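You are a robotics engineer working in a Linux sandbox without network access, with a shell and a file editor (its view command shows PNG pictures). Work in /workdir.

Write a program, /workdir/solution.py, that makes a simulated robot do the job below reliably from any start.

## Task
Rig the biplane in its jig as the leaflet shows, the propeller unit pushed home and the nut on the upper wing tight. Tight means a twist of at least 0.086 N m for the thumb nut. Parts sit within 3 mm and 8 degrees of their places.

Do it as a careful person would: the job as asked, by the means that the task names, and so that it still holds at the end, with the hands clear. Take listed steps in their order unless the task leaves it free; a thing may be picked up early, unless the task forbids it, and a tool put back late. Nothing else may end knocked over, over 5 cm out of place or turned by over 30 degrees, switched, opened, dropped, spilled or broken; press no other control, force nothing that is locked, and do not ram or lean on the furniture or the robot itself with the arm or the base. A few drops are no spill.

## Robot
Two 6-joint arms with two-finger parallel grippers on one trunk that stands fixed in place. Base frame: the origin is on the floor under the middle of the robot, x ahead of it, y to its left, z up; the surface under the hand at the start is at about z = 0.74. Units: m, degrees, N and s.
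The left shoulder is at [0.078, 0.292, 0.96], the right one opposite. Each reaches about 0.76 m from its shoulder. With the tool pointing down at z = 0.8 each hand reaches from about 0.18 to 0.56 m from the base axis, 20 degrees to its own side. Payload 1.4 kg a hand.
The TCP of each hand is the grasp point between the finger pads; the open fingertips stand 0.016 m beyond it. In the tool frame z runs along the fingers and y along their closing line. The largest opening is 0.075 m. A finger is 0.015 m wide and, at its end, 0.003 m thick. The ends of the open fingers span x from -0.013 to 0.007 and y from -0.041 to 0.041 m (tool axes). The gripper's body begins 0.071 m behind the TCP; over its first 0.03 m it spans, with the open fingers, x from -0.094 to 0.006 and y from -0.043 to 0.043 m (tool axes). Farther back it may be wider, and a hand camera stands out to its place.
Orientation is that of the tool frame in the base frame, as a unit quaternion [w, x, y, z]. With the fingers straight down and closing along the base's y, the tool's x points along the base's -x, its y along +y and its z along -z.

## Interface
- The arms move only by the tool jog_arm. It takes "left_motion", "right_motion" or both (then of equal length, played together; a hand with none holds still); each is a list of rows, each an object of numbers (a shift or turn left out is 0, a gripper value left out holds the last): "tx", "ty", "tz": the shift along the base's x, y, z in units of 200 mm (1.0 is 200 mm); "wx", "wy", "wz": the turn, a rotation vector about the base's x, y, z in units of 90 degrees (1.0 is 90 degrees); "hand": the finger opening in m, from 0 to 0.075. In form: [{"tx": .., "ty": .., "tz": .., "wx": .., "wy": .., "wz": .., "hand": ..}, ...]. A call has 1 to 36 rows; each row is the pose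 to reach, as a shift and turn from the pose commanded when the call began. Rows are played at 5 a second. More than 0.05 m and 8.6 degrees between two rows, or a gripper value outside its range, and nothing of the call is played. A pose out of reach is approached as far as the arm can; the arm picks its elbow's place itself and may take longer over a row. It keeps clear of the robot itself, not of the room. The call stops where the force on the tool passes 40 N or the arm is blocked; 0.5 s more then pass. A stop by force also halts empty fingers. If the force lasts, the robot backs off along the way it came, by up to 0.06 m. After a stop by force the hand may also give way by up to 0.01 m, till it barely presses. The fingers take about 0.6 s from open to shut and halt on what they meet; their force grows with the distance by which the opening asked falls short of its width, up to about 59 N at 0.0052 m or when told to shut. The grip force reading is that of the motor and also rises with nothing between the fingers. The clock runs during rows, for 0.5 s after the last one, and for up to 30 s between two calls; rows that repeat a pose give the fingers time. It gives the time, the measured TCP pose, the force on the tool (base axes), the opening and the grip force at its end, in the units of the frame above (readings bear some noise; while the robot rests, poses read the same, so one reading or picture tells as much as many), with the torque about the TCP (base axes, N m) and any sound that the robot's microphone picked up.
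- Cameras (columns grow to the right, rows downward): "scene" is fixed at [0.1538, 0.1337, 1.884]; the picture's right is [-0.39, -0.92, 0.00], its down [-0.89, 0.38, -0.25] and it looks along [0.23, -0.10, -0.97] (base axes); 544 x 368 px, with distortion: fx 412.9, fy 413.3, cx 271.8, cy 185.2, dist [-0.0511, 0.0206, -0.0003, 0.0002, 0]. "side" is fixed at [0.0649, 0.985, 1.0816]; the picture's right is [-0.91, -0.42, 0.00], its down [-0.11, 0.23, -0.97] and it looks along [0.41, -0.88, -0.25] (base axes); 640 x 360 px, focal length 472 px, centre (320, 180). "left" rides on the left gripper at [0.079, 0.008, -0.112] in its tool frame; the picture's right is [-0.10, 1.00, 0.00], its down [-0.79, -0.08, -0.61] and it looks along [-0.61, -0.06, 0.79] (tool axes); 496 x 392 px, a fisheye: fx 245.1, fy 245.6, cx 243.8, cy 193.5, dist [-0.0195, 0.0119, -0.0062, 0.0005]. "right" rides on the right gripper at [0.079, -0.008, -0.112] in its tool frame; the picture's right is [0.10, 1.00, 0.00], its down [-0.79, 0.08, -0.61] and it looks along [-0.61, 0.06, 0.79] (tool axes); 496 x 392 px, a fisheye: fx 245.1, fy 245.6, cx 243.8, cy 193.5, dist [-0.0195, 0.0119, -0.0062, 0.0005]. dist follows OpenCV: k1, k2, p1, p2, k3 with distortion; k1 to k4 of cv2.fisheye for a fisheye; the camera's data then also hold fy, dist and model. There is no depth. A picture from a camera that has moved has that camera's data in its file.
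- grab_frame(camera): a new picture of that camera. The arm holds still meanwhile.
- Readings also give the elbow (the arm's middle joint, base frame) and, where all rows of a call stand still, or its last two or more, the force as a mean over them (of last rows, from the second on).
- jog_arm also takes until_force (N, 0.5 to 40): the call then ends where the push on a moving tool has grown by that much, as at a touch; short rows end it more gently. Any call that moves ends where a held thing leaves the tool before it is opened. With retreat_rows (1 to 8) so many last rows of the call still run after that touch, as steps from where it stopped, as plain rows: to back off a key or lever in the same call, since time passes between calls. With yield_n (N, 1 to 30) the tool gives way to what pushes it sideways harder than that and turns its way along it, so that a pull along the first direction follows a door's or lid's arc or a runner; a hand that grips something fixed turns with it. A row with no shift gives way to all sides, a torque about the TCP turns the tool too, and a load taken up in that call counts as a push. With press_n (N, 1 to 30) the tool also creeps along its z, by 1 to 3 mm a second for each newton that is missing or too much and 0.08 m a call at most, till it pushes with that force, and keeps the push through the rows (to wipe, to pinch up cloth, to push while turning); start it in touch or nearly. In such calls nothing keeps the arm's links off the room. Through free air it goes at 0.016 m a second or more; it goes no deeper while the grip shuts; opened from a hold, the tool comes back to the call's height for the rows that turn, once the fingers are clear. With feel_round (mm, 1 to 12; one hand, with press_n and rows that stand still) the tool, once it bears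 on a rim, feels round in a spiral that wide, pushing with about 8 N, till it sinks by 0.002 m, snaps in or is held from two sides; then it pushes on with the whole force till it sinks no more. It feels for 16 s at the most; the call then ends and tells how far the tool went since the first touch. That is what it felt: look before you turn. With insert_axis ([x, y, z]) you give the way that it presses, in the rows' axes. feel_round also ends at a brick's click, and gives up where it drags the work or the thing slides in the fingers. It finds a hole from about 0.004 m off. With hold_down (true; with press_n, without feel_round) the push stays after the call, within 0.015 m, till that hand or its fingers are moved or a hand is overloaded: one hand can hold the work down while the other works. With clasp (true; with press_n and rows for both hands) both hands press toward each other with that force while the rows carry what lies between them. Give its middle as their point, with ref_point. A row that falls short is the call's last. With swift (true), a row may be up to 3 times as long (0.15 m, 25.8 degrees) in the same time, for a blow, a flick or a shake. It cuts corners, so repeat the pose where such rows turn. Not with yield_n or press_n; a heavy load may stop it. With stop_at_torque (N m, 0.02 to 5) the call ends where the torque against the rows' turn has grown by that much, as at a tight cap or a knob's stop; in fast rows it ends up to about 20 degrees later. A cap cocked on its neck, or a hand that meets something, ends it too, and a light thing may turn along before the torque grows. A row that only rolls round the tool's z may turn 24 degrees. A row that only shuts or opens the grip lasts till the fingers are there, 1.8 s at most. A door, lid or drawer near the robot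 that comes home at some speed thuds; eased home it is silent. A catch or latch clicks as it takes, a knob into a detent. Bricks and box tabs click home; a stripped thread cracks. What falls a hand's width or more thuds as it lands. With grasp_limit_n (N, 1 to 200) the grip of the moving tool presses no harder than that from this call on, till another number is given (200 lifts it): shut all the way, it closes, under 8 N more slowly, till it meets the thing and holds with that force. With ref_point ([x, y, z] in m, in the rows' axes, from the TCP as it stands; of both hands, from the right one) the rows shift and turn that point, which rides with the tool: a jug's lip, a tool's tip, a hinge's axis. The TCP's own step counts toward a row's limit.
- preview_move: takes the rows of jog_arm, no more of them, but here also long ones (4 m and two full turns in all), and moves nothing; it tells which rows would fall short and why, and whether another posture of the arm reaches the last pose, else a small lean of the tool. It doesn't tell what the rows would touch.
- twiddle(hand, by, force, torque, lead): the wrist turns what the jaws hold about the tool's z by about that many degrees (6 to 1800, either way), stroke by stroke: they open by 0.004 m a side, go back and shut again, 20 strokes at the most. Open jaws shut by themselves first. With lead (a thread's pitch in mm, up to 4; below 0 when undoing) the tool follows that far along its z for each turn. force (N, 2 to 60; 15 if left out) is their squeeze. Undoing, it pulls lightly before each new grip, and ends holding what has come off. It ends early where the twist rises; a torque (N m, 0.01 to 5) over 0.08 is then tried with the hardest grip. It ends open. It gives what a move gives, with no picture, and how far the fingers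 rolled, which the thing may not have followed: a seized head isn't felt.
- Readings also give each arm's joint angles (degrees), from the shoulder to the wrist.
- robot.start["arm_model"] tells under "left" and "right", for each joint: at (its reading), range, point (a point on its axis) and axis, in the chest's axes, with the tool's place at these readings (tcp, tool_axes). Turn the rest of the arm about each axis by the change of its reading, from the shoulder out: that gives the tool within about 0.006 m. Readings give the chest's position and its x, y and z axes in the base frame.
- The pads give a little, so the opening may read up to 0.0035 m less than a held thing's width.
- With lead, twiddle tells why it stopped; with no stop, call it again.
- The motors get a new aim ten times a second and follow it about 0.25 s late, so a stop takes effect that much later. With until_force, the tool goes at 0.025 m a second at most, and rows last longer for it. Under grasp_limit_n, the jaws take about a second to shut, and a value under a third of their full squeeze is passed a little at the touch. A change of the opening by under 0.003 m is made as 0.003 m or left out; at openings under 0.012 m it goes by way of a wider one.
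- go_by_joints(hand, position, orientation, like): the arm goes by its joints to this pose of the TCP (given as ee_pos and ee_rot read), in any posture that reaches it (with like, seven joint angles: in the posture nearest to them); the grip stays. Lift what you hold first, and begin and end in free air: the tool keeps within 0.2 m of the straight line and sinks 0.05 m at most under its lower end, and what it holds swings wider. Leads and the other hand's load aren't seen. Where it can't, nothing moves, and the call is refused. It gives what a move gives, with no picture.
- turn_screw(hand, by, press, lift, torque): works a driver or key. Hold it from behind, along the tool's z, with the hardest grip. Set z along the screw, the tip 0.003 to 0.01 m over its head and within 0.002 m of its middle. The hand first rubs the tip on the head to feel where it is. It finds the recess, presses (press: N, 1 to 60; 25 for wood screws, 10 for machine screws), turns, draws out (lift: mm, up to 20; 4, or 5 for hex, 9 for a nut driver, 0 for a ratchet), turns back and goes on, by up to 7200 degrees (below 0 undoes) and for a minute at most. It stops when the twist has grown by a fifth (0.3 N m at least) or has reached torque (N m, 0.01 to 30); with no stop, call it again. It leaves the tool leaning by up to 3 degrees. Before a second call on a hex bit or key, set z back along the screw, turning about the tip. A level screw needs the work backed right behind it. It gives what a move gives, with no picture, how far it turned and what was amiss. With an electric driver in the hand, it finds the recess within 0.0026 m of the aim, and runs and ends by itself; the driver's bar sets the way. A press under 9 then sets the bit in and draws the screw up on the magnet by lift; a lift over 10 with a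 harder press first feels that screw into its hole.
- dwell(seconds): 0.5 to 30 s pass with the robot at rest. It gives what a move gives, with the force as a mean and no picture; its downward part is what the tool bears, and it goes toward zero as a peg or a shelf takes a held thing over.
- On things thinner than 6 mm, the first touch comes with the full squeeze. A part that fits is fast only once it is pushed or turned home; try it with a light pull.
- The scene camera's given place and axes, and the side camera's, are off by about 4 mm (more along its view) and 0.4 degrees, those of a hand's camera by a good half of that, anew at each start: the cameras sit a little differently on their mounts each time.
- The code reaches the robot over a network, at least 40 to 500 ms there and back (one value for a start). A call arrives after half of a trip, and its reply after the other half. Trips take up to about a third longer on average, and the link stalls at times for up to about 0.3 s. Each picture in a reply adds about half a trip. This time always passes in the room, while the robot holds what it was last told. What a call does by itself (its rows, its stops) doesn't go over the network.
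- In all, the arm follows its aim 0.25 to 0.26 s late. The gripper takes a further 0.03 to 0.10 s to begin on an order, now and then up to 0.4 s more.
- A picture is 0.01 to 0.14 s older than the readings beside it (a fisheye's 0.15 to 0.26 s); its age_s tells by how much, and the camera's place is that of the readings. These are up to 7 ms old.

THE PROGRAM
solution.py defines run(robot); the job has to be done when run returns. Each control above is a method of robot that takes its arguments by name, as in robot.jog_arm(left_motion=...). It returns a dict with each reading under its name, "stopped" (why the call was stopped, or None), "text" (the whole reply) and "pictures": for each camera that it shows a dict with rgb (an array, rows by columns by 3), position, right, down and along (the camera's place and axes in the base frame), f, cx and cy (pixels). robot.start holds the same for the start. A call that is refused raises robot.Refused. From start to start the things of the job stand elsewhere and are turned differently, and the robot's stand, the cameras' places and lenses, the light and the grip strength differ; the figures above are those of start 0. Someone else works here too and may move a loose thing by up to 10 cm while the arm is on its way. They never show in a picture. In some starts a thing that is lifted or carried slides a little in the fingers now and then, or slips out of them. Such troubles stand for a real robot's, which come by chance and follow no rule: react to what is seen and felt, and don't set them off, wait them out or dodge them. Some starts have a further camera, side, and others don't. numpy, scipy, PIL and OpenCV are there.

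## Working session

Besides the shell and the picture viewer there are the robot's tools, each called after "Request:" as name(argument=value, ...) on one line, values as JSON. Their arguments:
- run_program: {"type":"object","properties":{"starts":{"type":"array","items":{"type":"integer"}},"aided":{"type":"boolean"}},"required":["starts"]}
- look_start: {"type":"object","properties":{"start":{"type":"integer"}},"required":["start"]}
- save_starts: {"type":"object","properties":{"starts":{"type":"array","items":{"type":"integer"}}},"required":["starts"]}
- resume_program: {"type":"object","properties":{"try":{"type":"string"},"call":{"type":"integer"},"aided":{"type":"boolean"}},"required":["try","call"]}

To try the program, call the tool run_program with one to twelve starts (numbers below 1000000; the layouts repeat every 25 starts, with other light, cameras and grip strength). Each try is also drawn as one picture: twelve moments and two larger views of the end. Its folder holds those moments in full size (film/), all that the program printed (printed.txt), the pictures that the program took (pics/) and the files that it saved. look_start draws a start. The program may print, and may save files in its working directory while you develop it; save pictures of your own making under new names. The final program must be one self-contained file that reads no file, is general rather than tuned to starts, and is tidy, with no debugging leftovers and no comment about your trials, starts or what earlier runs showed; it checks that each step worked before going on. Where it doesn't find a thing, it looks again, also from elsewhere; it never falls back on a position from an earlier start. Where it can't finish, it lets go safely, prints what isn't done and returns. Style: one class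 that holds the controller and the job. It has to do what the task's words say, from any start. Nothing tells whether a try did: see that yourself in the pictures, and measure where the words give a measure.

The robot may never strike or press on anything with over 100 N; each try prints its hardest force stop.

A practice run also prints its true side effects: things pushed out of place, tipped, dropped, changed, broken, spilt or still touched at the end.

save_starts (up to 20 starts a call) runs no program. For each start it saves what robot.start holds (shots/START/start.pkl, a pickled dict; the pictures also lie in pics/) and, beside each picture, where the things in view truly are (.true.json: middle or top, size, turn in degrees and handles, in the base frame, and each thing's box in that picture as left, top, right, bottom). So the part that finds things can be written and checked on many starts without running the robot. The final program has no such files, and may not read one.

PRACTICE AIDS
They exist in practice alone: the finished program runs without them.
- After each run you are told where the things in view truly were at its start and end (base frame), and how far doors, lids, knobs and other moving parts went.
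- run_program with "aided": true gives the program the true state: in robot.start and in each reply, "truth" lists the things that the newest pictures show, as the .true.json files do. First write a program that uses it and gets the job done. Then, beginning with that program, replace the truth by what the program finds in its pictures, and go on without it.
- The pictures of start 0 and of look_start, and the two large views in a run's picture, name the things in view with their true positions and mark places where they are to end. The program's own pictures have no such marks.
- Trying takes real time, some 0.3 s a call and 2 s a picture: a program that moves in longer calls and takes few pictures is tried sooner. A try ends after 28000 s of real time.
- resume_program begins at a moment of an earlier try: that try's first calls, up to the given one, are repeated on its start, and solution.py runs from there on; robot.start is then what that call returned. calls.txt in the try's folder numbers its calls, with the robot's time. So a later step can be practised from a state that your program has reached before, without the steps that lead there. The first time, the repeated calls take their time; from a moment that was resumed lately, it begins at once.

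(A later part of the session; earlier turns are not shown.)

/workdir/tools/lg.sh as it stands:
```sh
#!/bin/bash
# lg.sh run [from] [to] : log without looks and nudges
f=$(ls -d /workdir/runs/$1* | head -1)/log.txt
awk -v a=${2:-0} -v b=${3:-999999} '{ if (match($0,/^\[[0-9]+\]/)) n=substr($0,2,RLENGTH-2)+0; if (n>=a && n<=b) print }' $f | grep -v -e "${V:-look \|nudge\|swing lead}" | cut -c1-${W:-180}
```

```bash
cd /workdir && V='nudge|look|swing|miss|settle|refit|reseat' W=150 tools/lg.sh 046_start404 439 825 | cut -c1-150 | head -70; grep -E "stroke|stance|TROUBLE" runs/046_start421/log.txt | awk -F'[][]' '$2>1560' | cut -c1-110 | head -60
```

```text
[439] look right q 0.65 jig 105/0.59 LW 120/0.59 tai 37/0.71 fin 16/0.77 LS 14/0.64 fus 142/0.60 pyl 3/0.60 nut 29/0.57 pro 84/0.50
[439] inspect propeller True [-58.21  -0.64  60.76   0.79  -2.6    0.45] doubt 1.2
[439] MARK fitted propeller clock 781.7 cpu 167 20:25:57
[441] look right q 0.78 LS 9/0.53 RS 13/0.65 pyl 49/0.79
[441] inspect pylon True [ 126.26 -302.1     5.78   66.22    0.67   89.62] doubt 0.3
[441] plan pylon right spot 56.9 lean 15 20 at [ 7.12  1.68 11.  ] 8.0s
[445] look right q 0.73 LS 5/0.85 pyl 26/0.83
[447]       nudge [ 0.    0.   -0.5   0.    0.08 -0.42] got [ 0.01  0.18 -2.23  0.28  0.1  -0.4 ]
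[450]       nudge [0.   0.   0.39 0.   0.22 0.  ] got [-0.14 -0.08  0.41 -0.11  0.3   0.01]
[450] settle right True [-0.42  1.15 -0.79 -0.55  0.01  0.41] in 5
[451] look right q 0.71 pyl 26/0.86
[453]       nudge [ 0.    0.    0.   -0.58  0.65  0.  ] got [-0.08 -0.08  0.11 -0.7   0.76  0.01]
[453] settle right True [ 0.03  0.57 -0.34 -0.71  0.33  0.19] in 2
[454] look right q 0.68 pyl 31/0.68
[457] look right q 0.74 LS 24/0.83 pyl 16/0.81
[457] take pylon True width 21.5 force 26.1 off plan [ 0.15 -0.17 -1.02 -0.42  0.05 -0.06]
[461] look right q 0.65 jig 45/0.48 LW 42/0.34 RS 47/0.64 fus 79/0.48 pro 19/0.63 nut 21/0.54 pyl 17/0.81
[467] settle right False [ 1.65 -0.86 -3.88 -0.27 -0.17 -0.27] in 6
[470] look right q 0.66 jig 31/0.50 LW 35/0.26 RS 28/0.69 fus 77/0.48 pro 17/0.66 nut 21/0.56 pyl 22/0.52
[470] put_down pylon True [   9.25 -342.65   17.79 -141.2    -3.23   90.34]
[474] refit pylon 0.34 -> 0.81 [ 5.65  5.39 -2.12 -8.69 11.57  1.04]
[474] look right q 0.79 LS 53/0.62 RS 49/0.72 pyl 52/0.81
[474] search pylon right True [  14.95 -337.36   15.57 -140.73  -18.49   90.03]
[474] inspect pylon True [  15.01 -337.5    15.47 -141.59  -19.7    90.47] doubt 0.8
[474] plan pylon right seat 7.3 lean 44 49 at [ 0.    2.16 15.57] 8.6s
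[477] look right q 0.79 LS 4/0.77 RS 38/0.76 pyl 42/0.81
[479] settle right True [ 0.57  0.61  0.53  0.02 -0.54  0.14] in 2
[480] look right q 0.75 RS 41/0.71 pyl 44/0.64
[482]       nudge [0.19 0.   0.   0.76 0.   0.  ] got [ 0.29  0.03 -0.01  0.5  -0.04  0.07]
[483]       nudge [ 0.    0.    0.    0.32 -0.23  0.21] got [-0.04 -0.05  0.03  0.01 -0.27  0.24]
[484]       nudge [0.   0.   0.   0.32 0.13 0.  ] got [-0.06 -0.   -0.02  0.2   0.11 -0.01]
[484] settle right True [-0.46  0.45 -0.3   0.16 -0.09  0.14] in 4
[485] look right q 0.77 RS 42/0.73 pyl 52/0.67
[488] look right q 0.81 LS 28/0.83 RS 19/0.62 pyl 40/0.46
[488] take pylon True width 33.8 force 27.8 off plan [ 0.68  0.57  0.34 -0.36  2.96  0.48]
[491] refit pylon 0.23 -> 0.41 [ 1.06  1.44 -3.7  -2.21 -1.71  7.95]
[491] look right q 0.68 jig 44/0.81 LW 71/0.50 tai 34/0.77 fin 25/0.72 UW 31/0.78 fus 67/0.52 pro 36/0.75 pyl 39/0.41
[493] look right q 0.66 jig 46/0.76 LW 65/0.52 tai 33/0.76 fin 23/0.76 UW 16/0.79 fus 66/0.48 pro 35/0.74 pyl 41/0.38
[494] refit pylon 0.37 -> 0.73 [-1.21 -0.61  4.24  2.8   2.84  0.91]
[494] look left q 0.66 jig 89/0.70 LW 141/0.55 tai 40/0.63 fin 25/0.78 UW 18/0.64 fus 191/0.70 pro 20/0.81 pyl 31/0.73
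[494] MARK ready pylon clock 906.8 cpu 192 20:28:29
[495] look right q 0.66 jig 46/0.76 LW 64/0.52 tai 33/0.77 fin 24/0.75 UW 15/0.80 fus 67/0.48 pro 36/0.72 pyl 42/0.37
[496] look left q 0.66 jig 89/0.68 LW 145/0.53 tai 40/0.65 fin 25/0.75 UW 18/0.64 fus 190/0.70 pro 21/0.77 pyl 31/0.73
[496]     miss 3.78 gaps [ 2.7  -3.79 46.22  2.5  -1.08 46.17] rot [0.39 0.19 8.64] doubt 0.70
[498] look right q 0.66 jig 53/0.76 LW 66/0.57 tai 32/0.79 fin 21/0.75 UW 21/0.72 fus 67/0.47 pro 42/0.70 pyl 41/0.39
[499] look left q 0.66 jig 90/0.68 LW 136/0.52 tai 40/0.69 fin 24/0.79 UW 18/0.64 fus 189/0.71 pro 21/0.77 pyl 31/0.69
[499]     miss 1.73 gaps [ 1.05  0.09 42.66  0.96  1.1  44.22] rot [-0.51 -4.98  3.21] doubt 0.64
[501] look right q 0.67 jig 53/0.72 LW 66/0.58 tai 31/0.82 fin 21/0.74 UW 17/0.76 fus 66/0.50 pro 42/0.68 pyl 42/0.41
[502] look left q 0.66 jig 91/0.68 LW 141/0.54 tai 40/0.65 fin 24/0.79 UW 18/0.63 fus 190/0.71 pro 21/0.76 pyl 38/0.75
[502]     miss 1.41 gaps [ 2.15  0.32 45.68  2.05  1.22 47.29] rot [-0.38 -5.13  2.85] doubt 0.58
[504] look right q 0.66 jig 53/0.73 LW 66/0.53 tai 31/0.79 fin 21/0.70 UW 18/0.76 fus 65/0.49 pro 42/0.71 pyl 41/0.38
[505] look left q 0.67 jig 91/0.71 LW 139/0.56 tai 40/0.62 fin 24/0.80 UW 18/0.63 fus 190/0.71 pro 21/0.75 pyl 37/0.73
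[505]     miss 2.09 gaps [ 1.13  0.2  45.32  1.04  1.11 46.83] rot [-0.38 -4.81  2.88] doubt 0.55
[507] look right q 0.66 jig 53/0.74 LW 66/0.56 tai 31/0.80 fin 21/0.72 UW 20/0.73 fus 65/0.48 pro 42/0.70 pyl 39/0.38
[508] look left q 0.66 jig 91/0.68 LW 140/0.53 tai 40/0.65 fin 24/0.80 UW 18/0.68 fus 190/0.70 pro 22/0.76 pyl 36/0.74
[508]     miss 2.25 gaps [ 0.92  0.31 45.25  0.84  1.2  46.74] rot [-0.33 -4.75  2.82] doubt 0.53
[510] look right q 0.66 jig 52/0.74 LW 66/0.55 tai 31/0.75 fin 21/0.72 UW 21/0.74 fus 66/0.52 pro 42/0.70 pyl 39/0.41
[511] look left q 0.66 jig 91/0.68 LW 140/0.55 tai 40/0.63 fin 24/0.78 UW 18/0.66 fus 190/0.71 pro 21/0.78 pyl 35/0.74
[511]     miss 2.30 gaps [ 0.81  0.31 45.04  0.73  1.19 46.5 ] rot [-0.31 -4.65  2.77] doubt 0.51
[513] look right q 0.65 jig 52/0.74 LW 66/0.53 tai 31/0.75 fin 21/0.71 UW 21/0.73 fus 67/0.50 pro 42/0.70 pyl 39/0.40
[514] look left q 0.67 jig 91/0.68 LW 140/0.57 tai 40/0.65 fin 24/0.79 UW 18/0.64 fus 191/0.71 pro 21/0.79 pyl 35/0.74
[514]     miss 2.39 gaps [ 0.73  0.38 45.08  0.65  1.26 46.54] rot [-0.29 -4.66  2.79] doubt 0.49
[516] look right q 0.66 jig 52/0.73 LW 66/0.58 tai 31/0.72 fin 22/0.72 UW 21/0.76 fus 67/0.48 pro 42/0.71 pyl 39/0.39
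[517] look left q 0.66 jig 91/0.69 LW 140/0.54 tai 40/0.63 fin 25/0.77 UW 18/0.66 fus 192/0.70 pro 21/0.80 pyl 35/0.73
[517]     miss 2.42 gaps [ 0.74  0.45 45.14  0.66  1.35 46.61] rot [-0.26 -4.69  2.84] doubt 0.48
[519] look right q 0.68 jig 53/0.73 LW 66/0.58 tai 31/0.78 fin 22/0.73 UW 21/0.76 fus 67/0.52 pro 42/0.71 pyl 39/0.39
[520] look left q 0.67 jig 91/0.69 LW 140/0.55 tai 40/0.64 fin 25/0.78 UW 18/0.68 fus 192/0.71 pro 21/0.81 pyl 35/0.73
[520]     miss 2.39 gaps [ 0.77  0.43 45.16  0.69  1.33 46.63] rot [-0.24 -4.72  2.88] doubt 0.47
[522] look right q 0.67 jig 52/0.75 LW 66/0.57 tai 31/0.77 fin 22/0.71 UW 21/0.75 fus 67/0.48 pro 42/0.70 pyl 39/0.38
[523] look left q 0.66 jig 91/0.66 LW 140/0.54 tai 40/0.61 fin 25/0.78 UW 17/0.68 fus 191/0.71 pro 21/0.77 pyl 35/0.73
[1563] stance right [ 26.25  45.37 -22.21  61.66   0.93  14.09]
[1573] MARK stance clock 2883.0 cpu 418 21:13:53
[1576] stroke 16 twist 0.017 width 19.1 nut [ 0.37  0.16 -0.72] tip [-0.5  -0.5  -2.47]
[1582] stroke 16 twist 0.014 width 19.1 nut [ 0.19  0.18 -0.89] tip [ 0.22 -1.06 -1.64]
[1588] stroke 16 twist 0.030 width 17.9 nut [ 0.19  0.23 -1.01] tip [ 1.25 -1.84 -0.59]
[1593] stroke 16 twist 0.004 width 19.1 nut [ 0.13  0.15 -1.27] tip [-0.1  -0.8   0.26]
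[1600] stroke 16 twist 0.009 width 18.3 nut [ 0.17  0.24 -1.44] tip [-0.02 -1.23  0.88]
[1608] stroke 16 twist -0.008 width 19.1 nut [-0.02  0.23 -1.71] tip [ 0.75 -1.23 -3.11]
[1615] stroke 16 twist 0.034 width 18.7 nut [ 0.05  0.19 -1.93] tip [-0.16 -1.32 -2.52]
[1621] stroke 16 twist -0.004 width 17.9 nut [ 0.1   0.2  -2.11] tip [ 1.1  -2.1  -1.59]
[1627] stroke 16 twist -0.003 width 19.1 nut [ 0.18  0.25 -2.25] tip [ 0.29 -1.14 -0.85]
[1633] stroke 16 twist -0.005 width 18.3 nut [ 0.2   0.27 -2.4 ] tip [ 0.22 -1.68  0.08]
[1644] stroke 17 twist -0.021 width 19.1 nut [ 0.15  0.22 -2.57] tip [ 0.12 -1.89  1.09]
[1654] stroke 17 twist -0.045 width 18.7 nut [ 0.26  0.25 -2.68] tip [ 0.35 -1.57 -3.15]
[1660] stroke 17 twist 0.004 width 18.3 nut [ 0.12  0.24 -2.96] tip [ 0.65 -1.8  -2.55]
[1666] stroke 17 twist -0.019 width 19.1 nut [ 0.15  0.37 -3.13] tip [ 0.13 -1.8  -1.66]
[1672] stroke 17 twist -0.006 width 17.9 nut [ 0.08  0.33 -3.49] tip [-0.02 -2.11 -0.71]
[1678] stroke 17 twist -0.037 width 19.1 nut [ 0.09  0.36 -3.91] tip [ 0.21 -1.9   0.1 ]
[1684] stroke 17 twist 0.004 width 17.9 nut [ 0.2   0.27 -4.12] tip [-0.31 -1.65  0.95]
[1690] stroke 17 twist 0.016 width 19.1 nut [ 0.3   0.23 -4.29] tip [ 0.4  -2.   -1.13]
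[1696] stroke 17 twist -0.011 width 18.7 nut [ 0.2   0.2  -4.52] tip [-0.13 -1.09 -0.21]
[1702] stroke 17 twist 0.055 width 17.9 nut [ 0.25  0.3  -4.84] tip [ 0.31 -2.07  0.92]
[1710] stroke 18 twist 0.055 width 18.3 nut [ 0.58  0.23 -4.93] tip [-1.28 -1.18  0.41]
[1721] stroke 18 twist -0.015 width 18.7 nut [ 0.7   0.24 -5.05] tip [-1.55 -1.06 -0.25]
[1727] stroke 18 twist -0.000 width 18.3 nut [ 0.71  0.21 -5.28] tip [-0.53 -1.1   0.04]
[1734] stroke 18 twist 0.556 width 0.0 nut [ 0.72  0.36 -5.35] tip [ 3.87 -7.9   0.83]
[1736] TROUBLE the fingers lost the nut
[1744] stance right [ 26.18  45.9  -23.09  62.7    1.32  13.75]
[1753] MARK stance clock 3399.4 cpu 428 21:23:48
[1757] stroke 16 twist 0.013 width 18.7 nut [ 0.47 -0.18 -4.76] tip [-1.97  0.51 -2.65]
[1763] stroke 16 twist 0.004 width 18.7 nut [ 0.56 -0.14 -4.75] tip [-1.76 -0.31 -1.76]
[1768] stroke 16 twist -0.013 width 18.7 nut [ 0.56 -0.14 -4.81] tip [-1.6  -0.53 -1.02]
[1773] stroke 16 twist 0.018 width 18.7 nut [ 0.51 -0.08 -4.84] tip [-1.58 -0.9  -0.23]
[1780] stroke 16 twist 5.624 width 3.1 nut [ 0.56  0.01 -4.84] tip [ 1.54 -0.55  1.03]
[1782] TROUBLE the fingers lost the nut
[1790] stance right [ 26.21  45.95 -23.28  62.87   1.33  13.97]
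[1795] MARK stance clock 3532.7 cpu 433 21:26:06
[1798] stroke 16 twist 0.005 width 18.7 nut [ 0.52 -0.04 -4.96] tip [-2.22 -0.42 -0.77]
[1805] stroke 16 twist 0.001 width 18.7 nut [ 0.58  0.08 -4.96] tip [-1.83 -0.48  0.09]
[1812] stroke 16 twist -0.022 width 18.7 nut [ 0.45  0.19 -5.03] tip [-1.77 -0.84  0.16]
[1823] stroke 16 twist 0.011 width 18.7 nut [ 0.54  0.21 -5.08] tip [-2.38 -0.3   1.12]
[1830] stroke 16 twist -0.035 width 18.7 nut [ 0.5   0.31 -5.11] tip [-1.42 -0.93 -0.55]
[1835] stroke 16 twist 0.022 width 18.7 nut [ 0.59  0.35 -5.14] tip [-1.84 -1.    0.27]
[1846] stroke 16 twist 0.036 width 18.7 nut [ 0.6   0.34 -5.15] tip [-2.58 -0.41  0.92]
[1853] stroke 16 twist 0.011 width 18.7 nut [ 0.55  0.44 -5.16] tip [-1.84 -0.89 -0.69]
[1858] stroke 16 twist 0.024 width 18.7 nut [ 0.58  0.49 -5.17] tip [-2.08 -0.94  0.29]
[1869] stroke 16 twist -0.017 width 18.7 nut [ 0.52  0.52 -5.18] tip [-2.59 -0.11  1.01]
[1876] stroke 17 twist 0.042 width 18.7 nut [ 0.51  0.64 -5.28] tip [-1.57 -1.01 -2.48]
[1881] stroke 17 twist -0.003 width 18.7 nut [ 0.47  0.71 -5.34] tip [-1.73 -1.43 -1.88]
[1886] stroke 17 twist 0.042 width 18.7 nut [ 0.59  0.65 -5.41] tip [-2.31 -0.96 -1.12]
[1891] stroke 17 twist -0.009 width 18.7 nut [ 0.57  0.65 -5.43] tip [-2.34 -1.18 -0.54]
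[1896] stroke 17 twist 0.044 width 18.7 nut [ 0.55  0.72 -5.43] tip [-2.86 -0.48  0.26]
[1908] stroke 17 twist 3.180 width 0.0 nut [ 0.42  0.85 -5.55] tip [ 4.68 -1.64  3.54]
[1910] TROUBLE the fingers lost the nut
[1917] stance right [ 26.05  45.96 -23.17  62.78   1.36  13.73]
[1923] MARK stance clock 3892.4 cpu 442 21:32:16
[1926] stroke 16 twist 0.002 width 18.7 nut [ 0.28 -0.05 -4.79] tip [-2.22  0.12 -2.03]
[1932] stroke 16 twist 0.012 width 18.7 nut [ 0.33  0.02 -4.79] tip [-1.19 -0.76 -1.03]
[1938] stroke 16 twist 0.034 width 18.7 nut [ 0.42 -0.03 -4.85] tip [-1.83 -1.05 -0.19]
[1943] stroke 16 twist 0.013 width 18.7 nut [ 0.32  0.05 -4.96] tip [-0.52 -0.71  0.58]
```

```bash
cd /workdir; ls; wc -l src/*.py; ls resume.txt 2>/dev/null
```

```text
build.py
fit.json
lib
pics
runs
shots
solution.py
src
start0
tools
v
   193 src/a_geometry.py
   271 src/b_models.py
   251 src/c_vision.py
    94 src/d_kit.py
   417 src/e_sense.py
   231 src/f_move.py
   633 src/g_hold.py
    77 src/g_nut.py
   283 src/h_job.py
   182 src/z_dev.py
  2632 total
```

```bash
cd /workdir; cat src/g_nut.py; grep -n "PLAIN\|relief" src/*.py
```

```text
    # ---- the nut

    def stroke(self, hand, tool, posture):
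        """Postures that turn the tool clockwise round the stud, to both sides of a pose, by the turret and the wrist alone;
        the other joints stay as in a given posture.  Gives them and how far they make the tool tilt or rise."""
        seat, used = self.seat_of("nut"), [0, 3, 4, 5]
        about = lever(apply(seat, NUT_GRIP))
        goals, weights = seat @ turned(Z, np.linspace(0.5, -0.5, 9) * STROKE) @ tool, np.diag([1, 1, 0.1, 0.005, 0.005, 0.03]) @ about
        path = self.reach(hand, goals)
        path[:, 3] += (path[:, 1:3] - posture[1:3]).sum(1)
        path[:, 1:3] = posture[1:3]
        for _ in range(4):
            frames = self.frames(hand, path)
            misses = np.array([lever(-place[:3, 3]) @ difference(goal, place) for goal, place in zip(goals, frames[:, 6])])
            path[:, used] += (np.linalg.pinv((weights @ screws(frames))[..., used]) @ (misses @ weights.T)[..., None])[..., 0]
        return path, norm(misses @ about.T * [1, 1, 1, 0.03, 0.03, 0.03]).max()

    def stance(self):
        """Chooses a hand and its pose, relative to the nut's seat, at the middle of the turning strokes."""
        seat, terrain, choices = self.seat_of("nut"), self.terrain("nut"), []
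        for hand, lean, side in itertools.product(HANDS, np.arange(10, 50, 4) * DEG, np.arange(-30, 31, 15) * DEG):
            x, y, _ = -apply(inverse(seat), self.arms[hand].base[:3, 3])
            beyond = (NUT_GRIP[2] + THREAD - 2.5 * MM - 8 * MM * np.sin(lean)) / np.cos(lean)
            tool = pose(NUT_GRIP) @ turned(Z, np.arctan2(y, x) + side) @ turned(Y, np.pi - lean) @ pose((1 * MM, 0, beyond - 16 * MM))
            q = self.reach(hand, seat @ turned(Z, np.array([-0.35, 0, 0.35]) * STROKE) @ tool)
            if joint_room(q).min() > 2 * DEG:
                path, wobble = self.stroke(hand, tool, q.mean(0))
                if joint_room(path).min() > 4 * DEG and self.fits(hand, path, terrain, 4 * MM, NUT_OPENING, False, 0.5 * MM).all():
                    choices.append((wobble + 0.1 * MM * max(12 - joint_room(q).min() / DEG, 0), hand, tool, q.mean(0)))
        if not choices:
            raise RuntimeError("the nut is out of reach")
        return min(choices, key=lambda choice: choice[0])[1:]

    def turn_nut(self, hand, tool, squeeze, steps):
        """Gives the nut a stroke or its first steps.  The fingers slip before the thread is harmed.  Gives the twist met."""
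        arm = self.arms[hand]
        self.loosen("nut", six(0.3, 0.5))
        self.look(hand)
        seat = self.seat_of("nut")
        for _ in range(6):
            path = self.stroke(hand, tool, arm.q)[0][:steps + 1]
            goal = self.frames(hand, path[0])[6]
            goal[2, 3] = (seat @ tool)[2, 3]
            if self.correct(hand, goal, np.diag([1, 1, 0.55, 0, 0, 0]) @ lever(apply(seat, NUT_GRIP)), 1.3 * MM, (0, 2, 3, 4)):
                break
        self.send(hand, [arm.command] * 6, 0, grasp_limit_n=squeeze)
        held = arm.width > 0.016 and self.glide(hand, path[1:], learn=False) and arm.width > 0.016
        twist = (STIFFNESS * (path[-1] - arm.q)) @ (path[-1] - path[-2]) / (STROKE / 8)
        log("stroke %d twist %.3f" % (squeeze, twist), "width %.1f" % (arm.width / MM), "nut", self.gaps("nut")[0] / MM, "tip", apply(inverse(seat) @ self.where(hand + " tool"), FINGERTIP.mean(0)) / MM)
        self.send(hand, [arm.q + arm.bias] * 2, NUT_OPENING)
        if not held:
            self.lift(hand)
            raise RuntimeError("the fingers lost the nut")
        self.glide(hand, path[-2::-1])
        return twist

    def tighten(self):
        """Runs the nut down its stud till it resists, and then gives it a short, firm stroke."""
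        hand, tool, posture = self.stance()
        log("stance", hand, posture / DEG)
        if not self.clear(hand) or not self.travel(hand, self.reach(hand, pose(0.03 * Z) @ self.frames(hand, self.stroke(hand, tool, posture)[0][0])[6]), NUT_OPENING):
            raise RuntimeError("there is no way to the nut")
        self.look(hand)
        self.settle(hand, self.frames(hand, self.stroke(hand, tool, posture)[0][0])[6], 1.2 * MM)
        self.checkpoint("stance")
        snug = False
        for count in range(45):
            twist = self.turn_nut(hand, tool, 24 + count // 10, 3) if snug else self.turn_nut(hand, tool, 16 + count // 10, 8)
            self.tight = snug and twist > 0.13 and self.height("nut") < 1.8 * MM - THREAD
            if self.tight:
                break
            snug = twist > 0.085
        self.lift(hand)
        if not self.tight:
            raise RuntimeError("the nut isn't tight")

src/d_kit.py:69:PLAIN = ("nut", "pylon")
src/d_kit.py:84:def relief(hit, own):
src/e_sense.py:413:        odds = (1 if place[2, 2] > 0.8 else 0.8) * (1 - 0.04 * tilt) * (0.02 + relief(hit, own)**2 if name in PLAIN and shot.camera in HANDS else 1)
```

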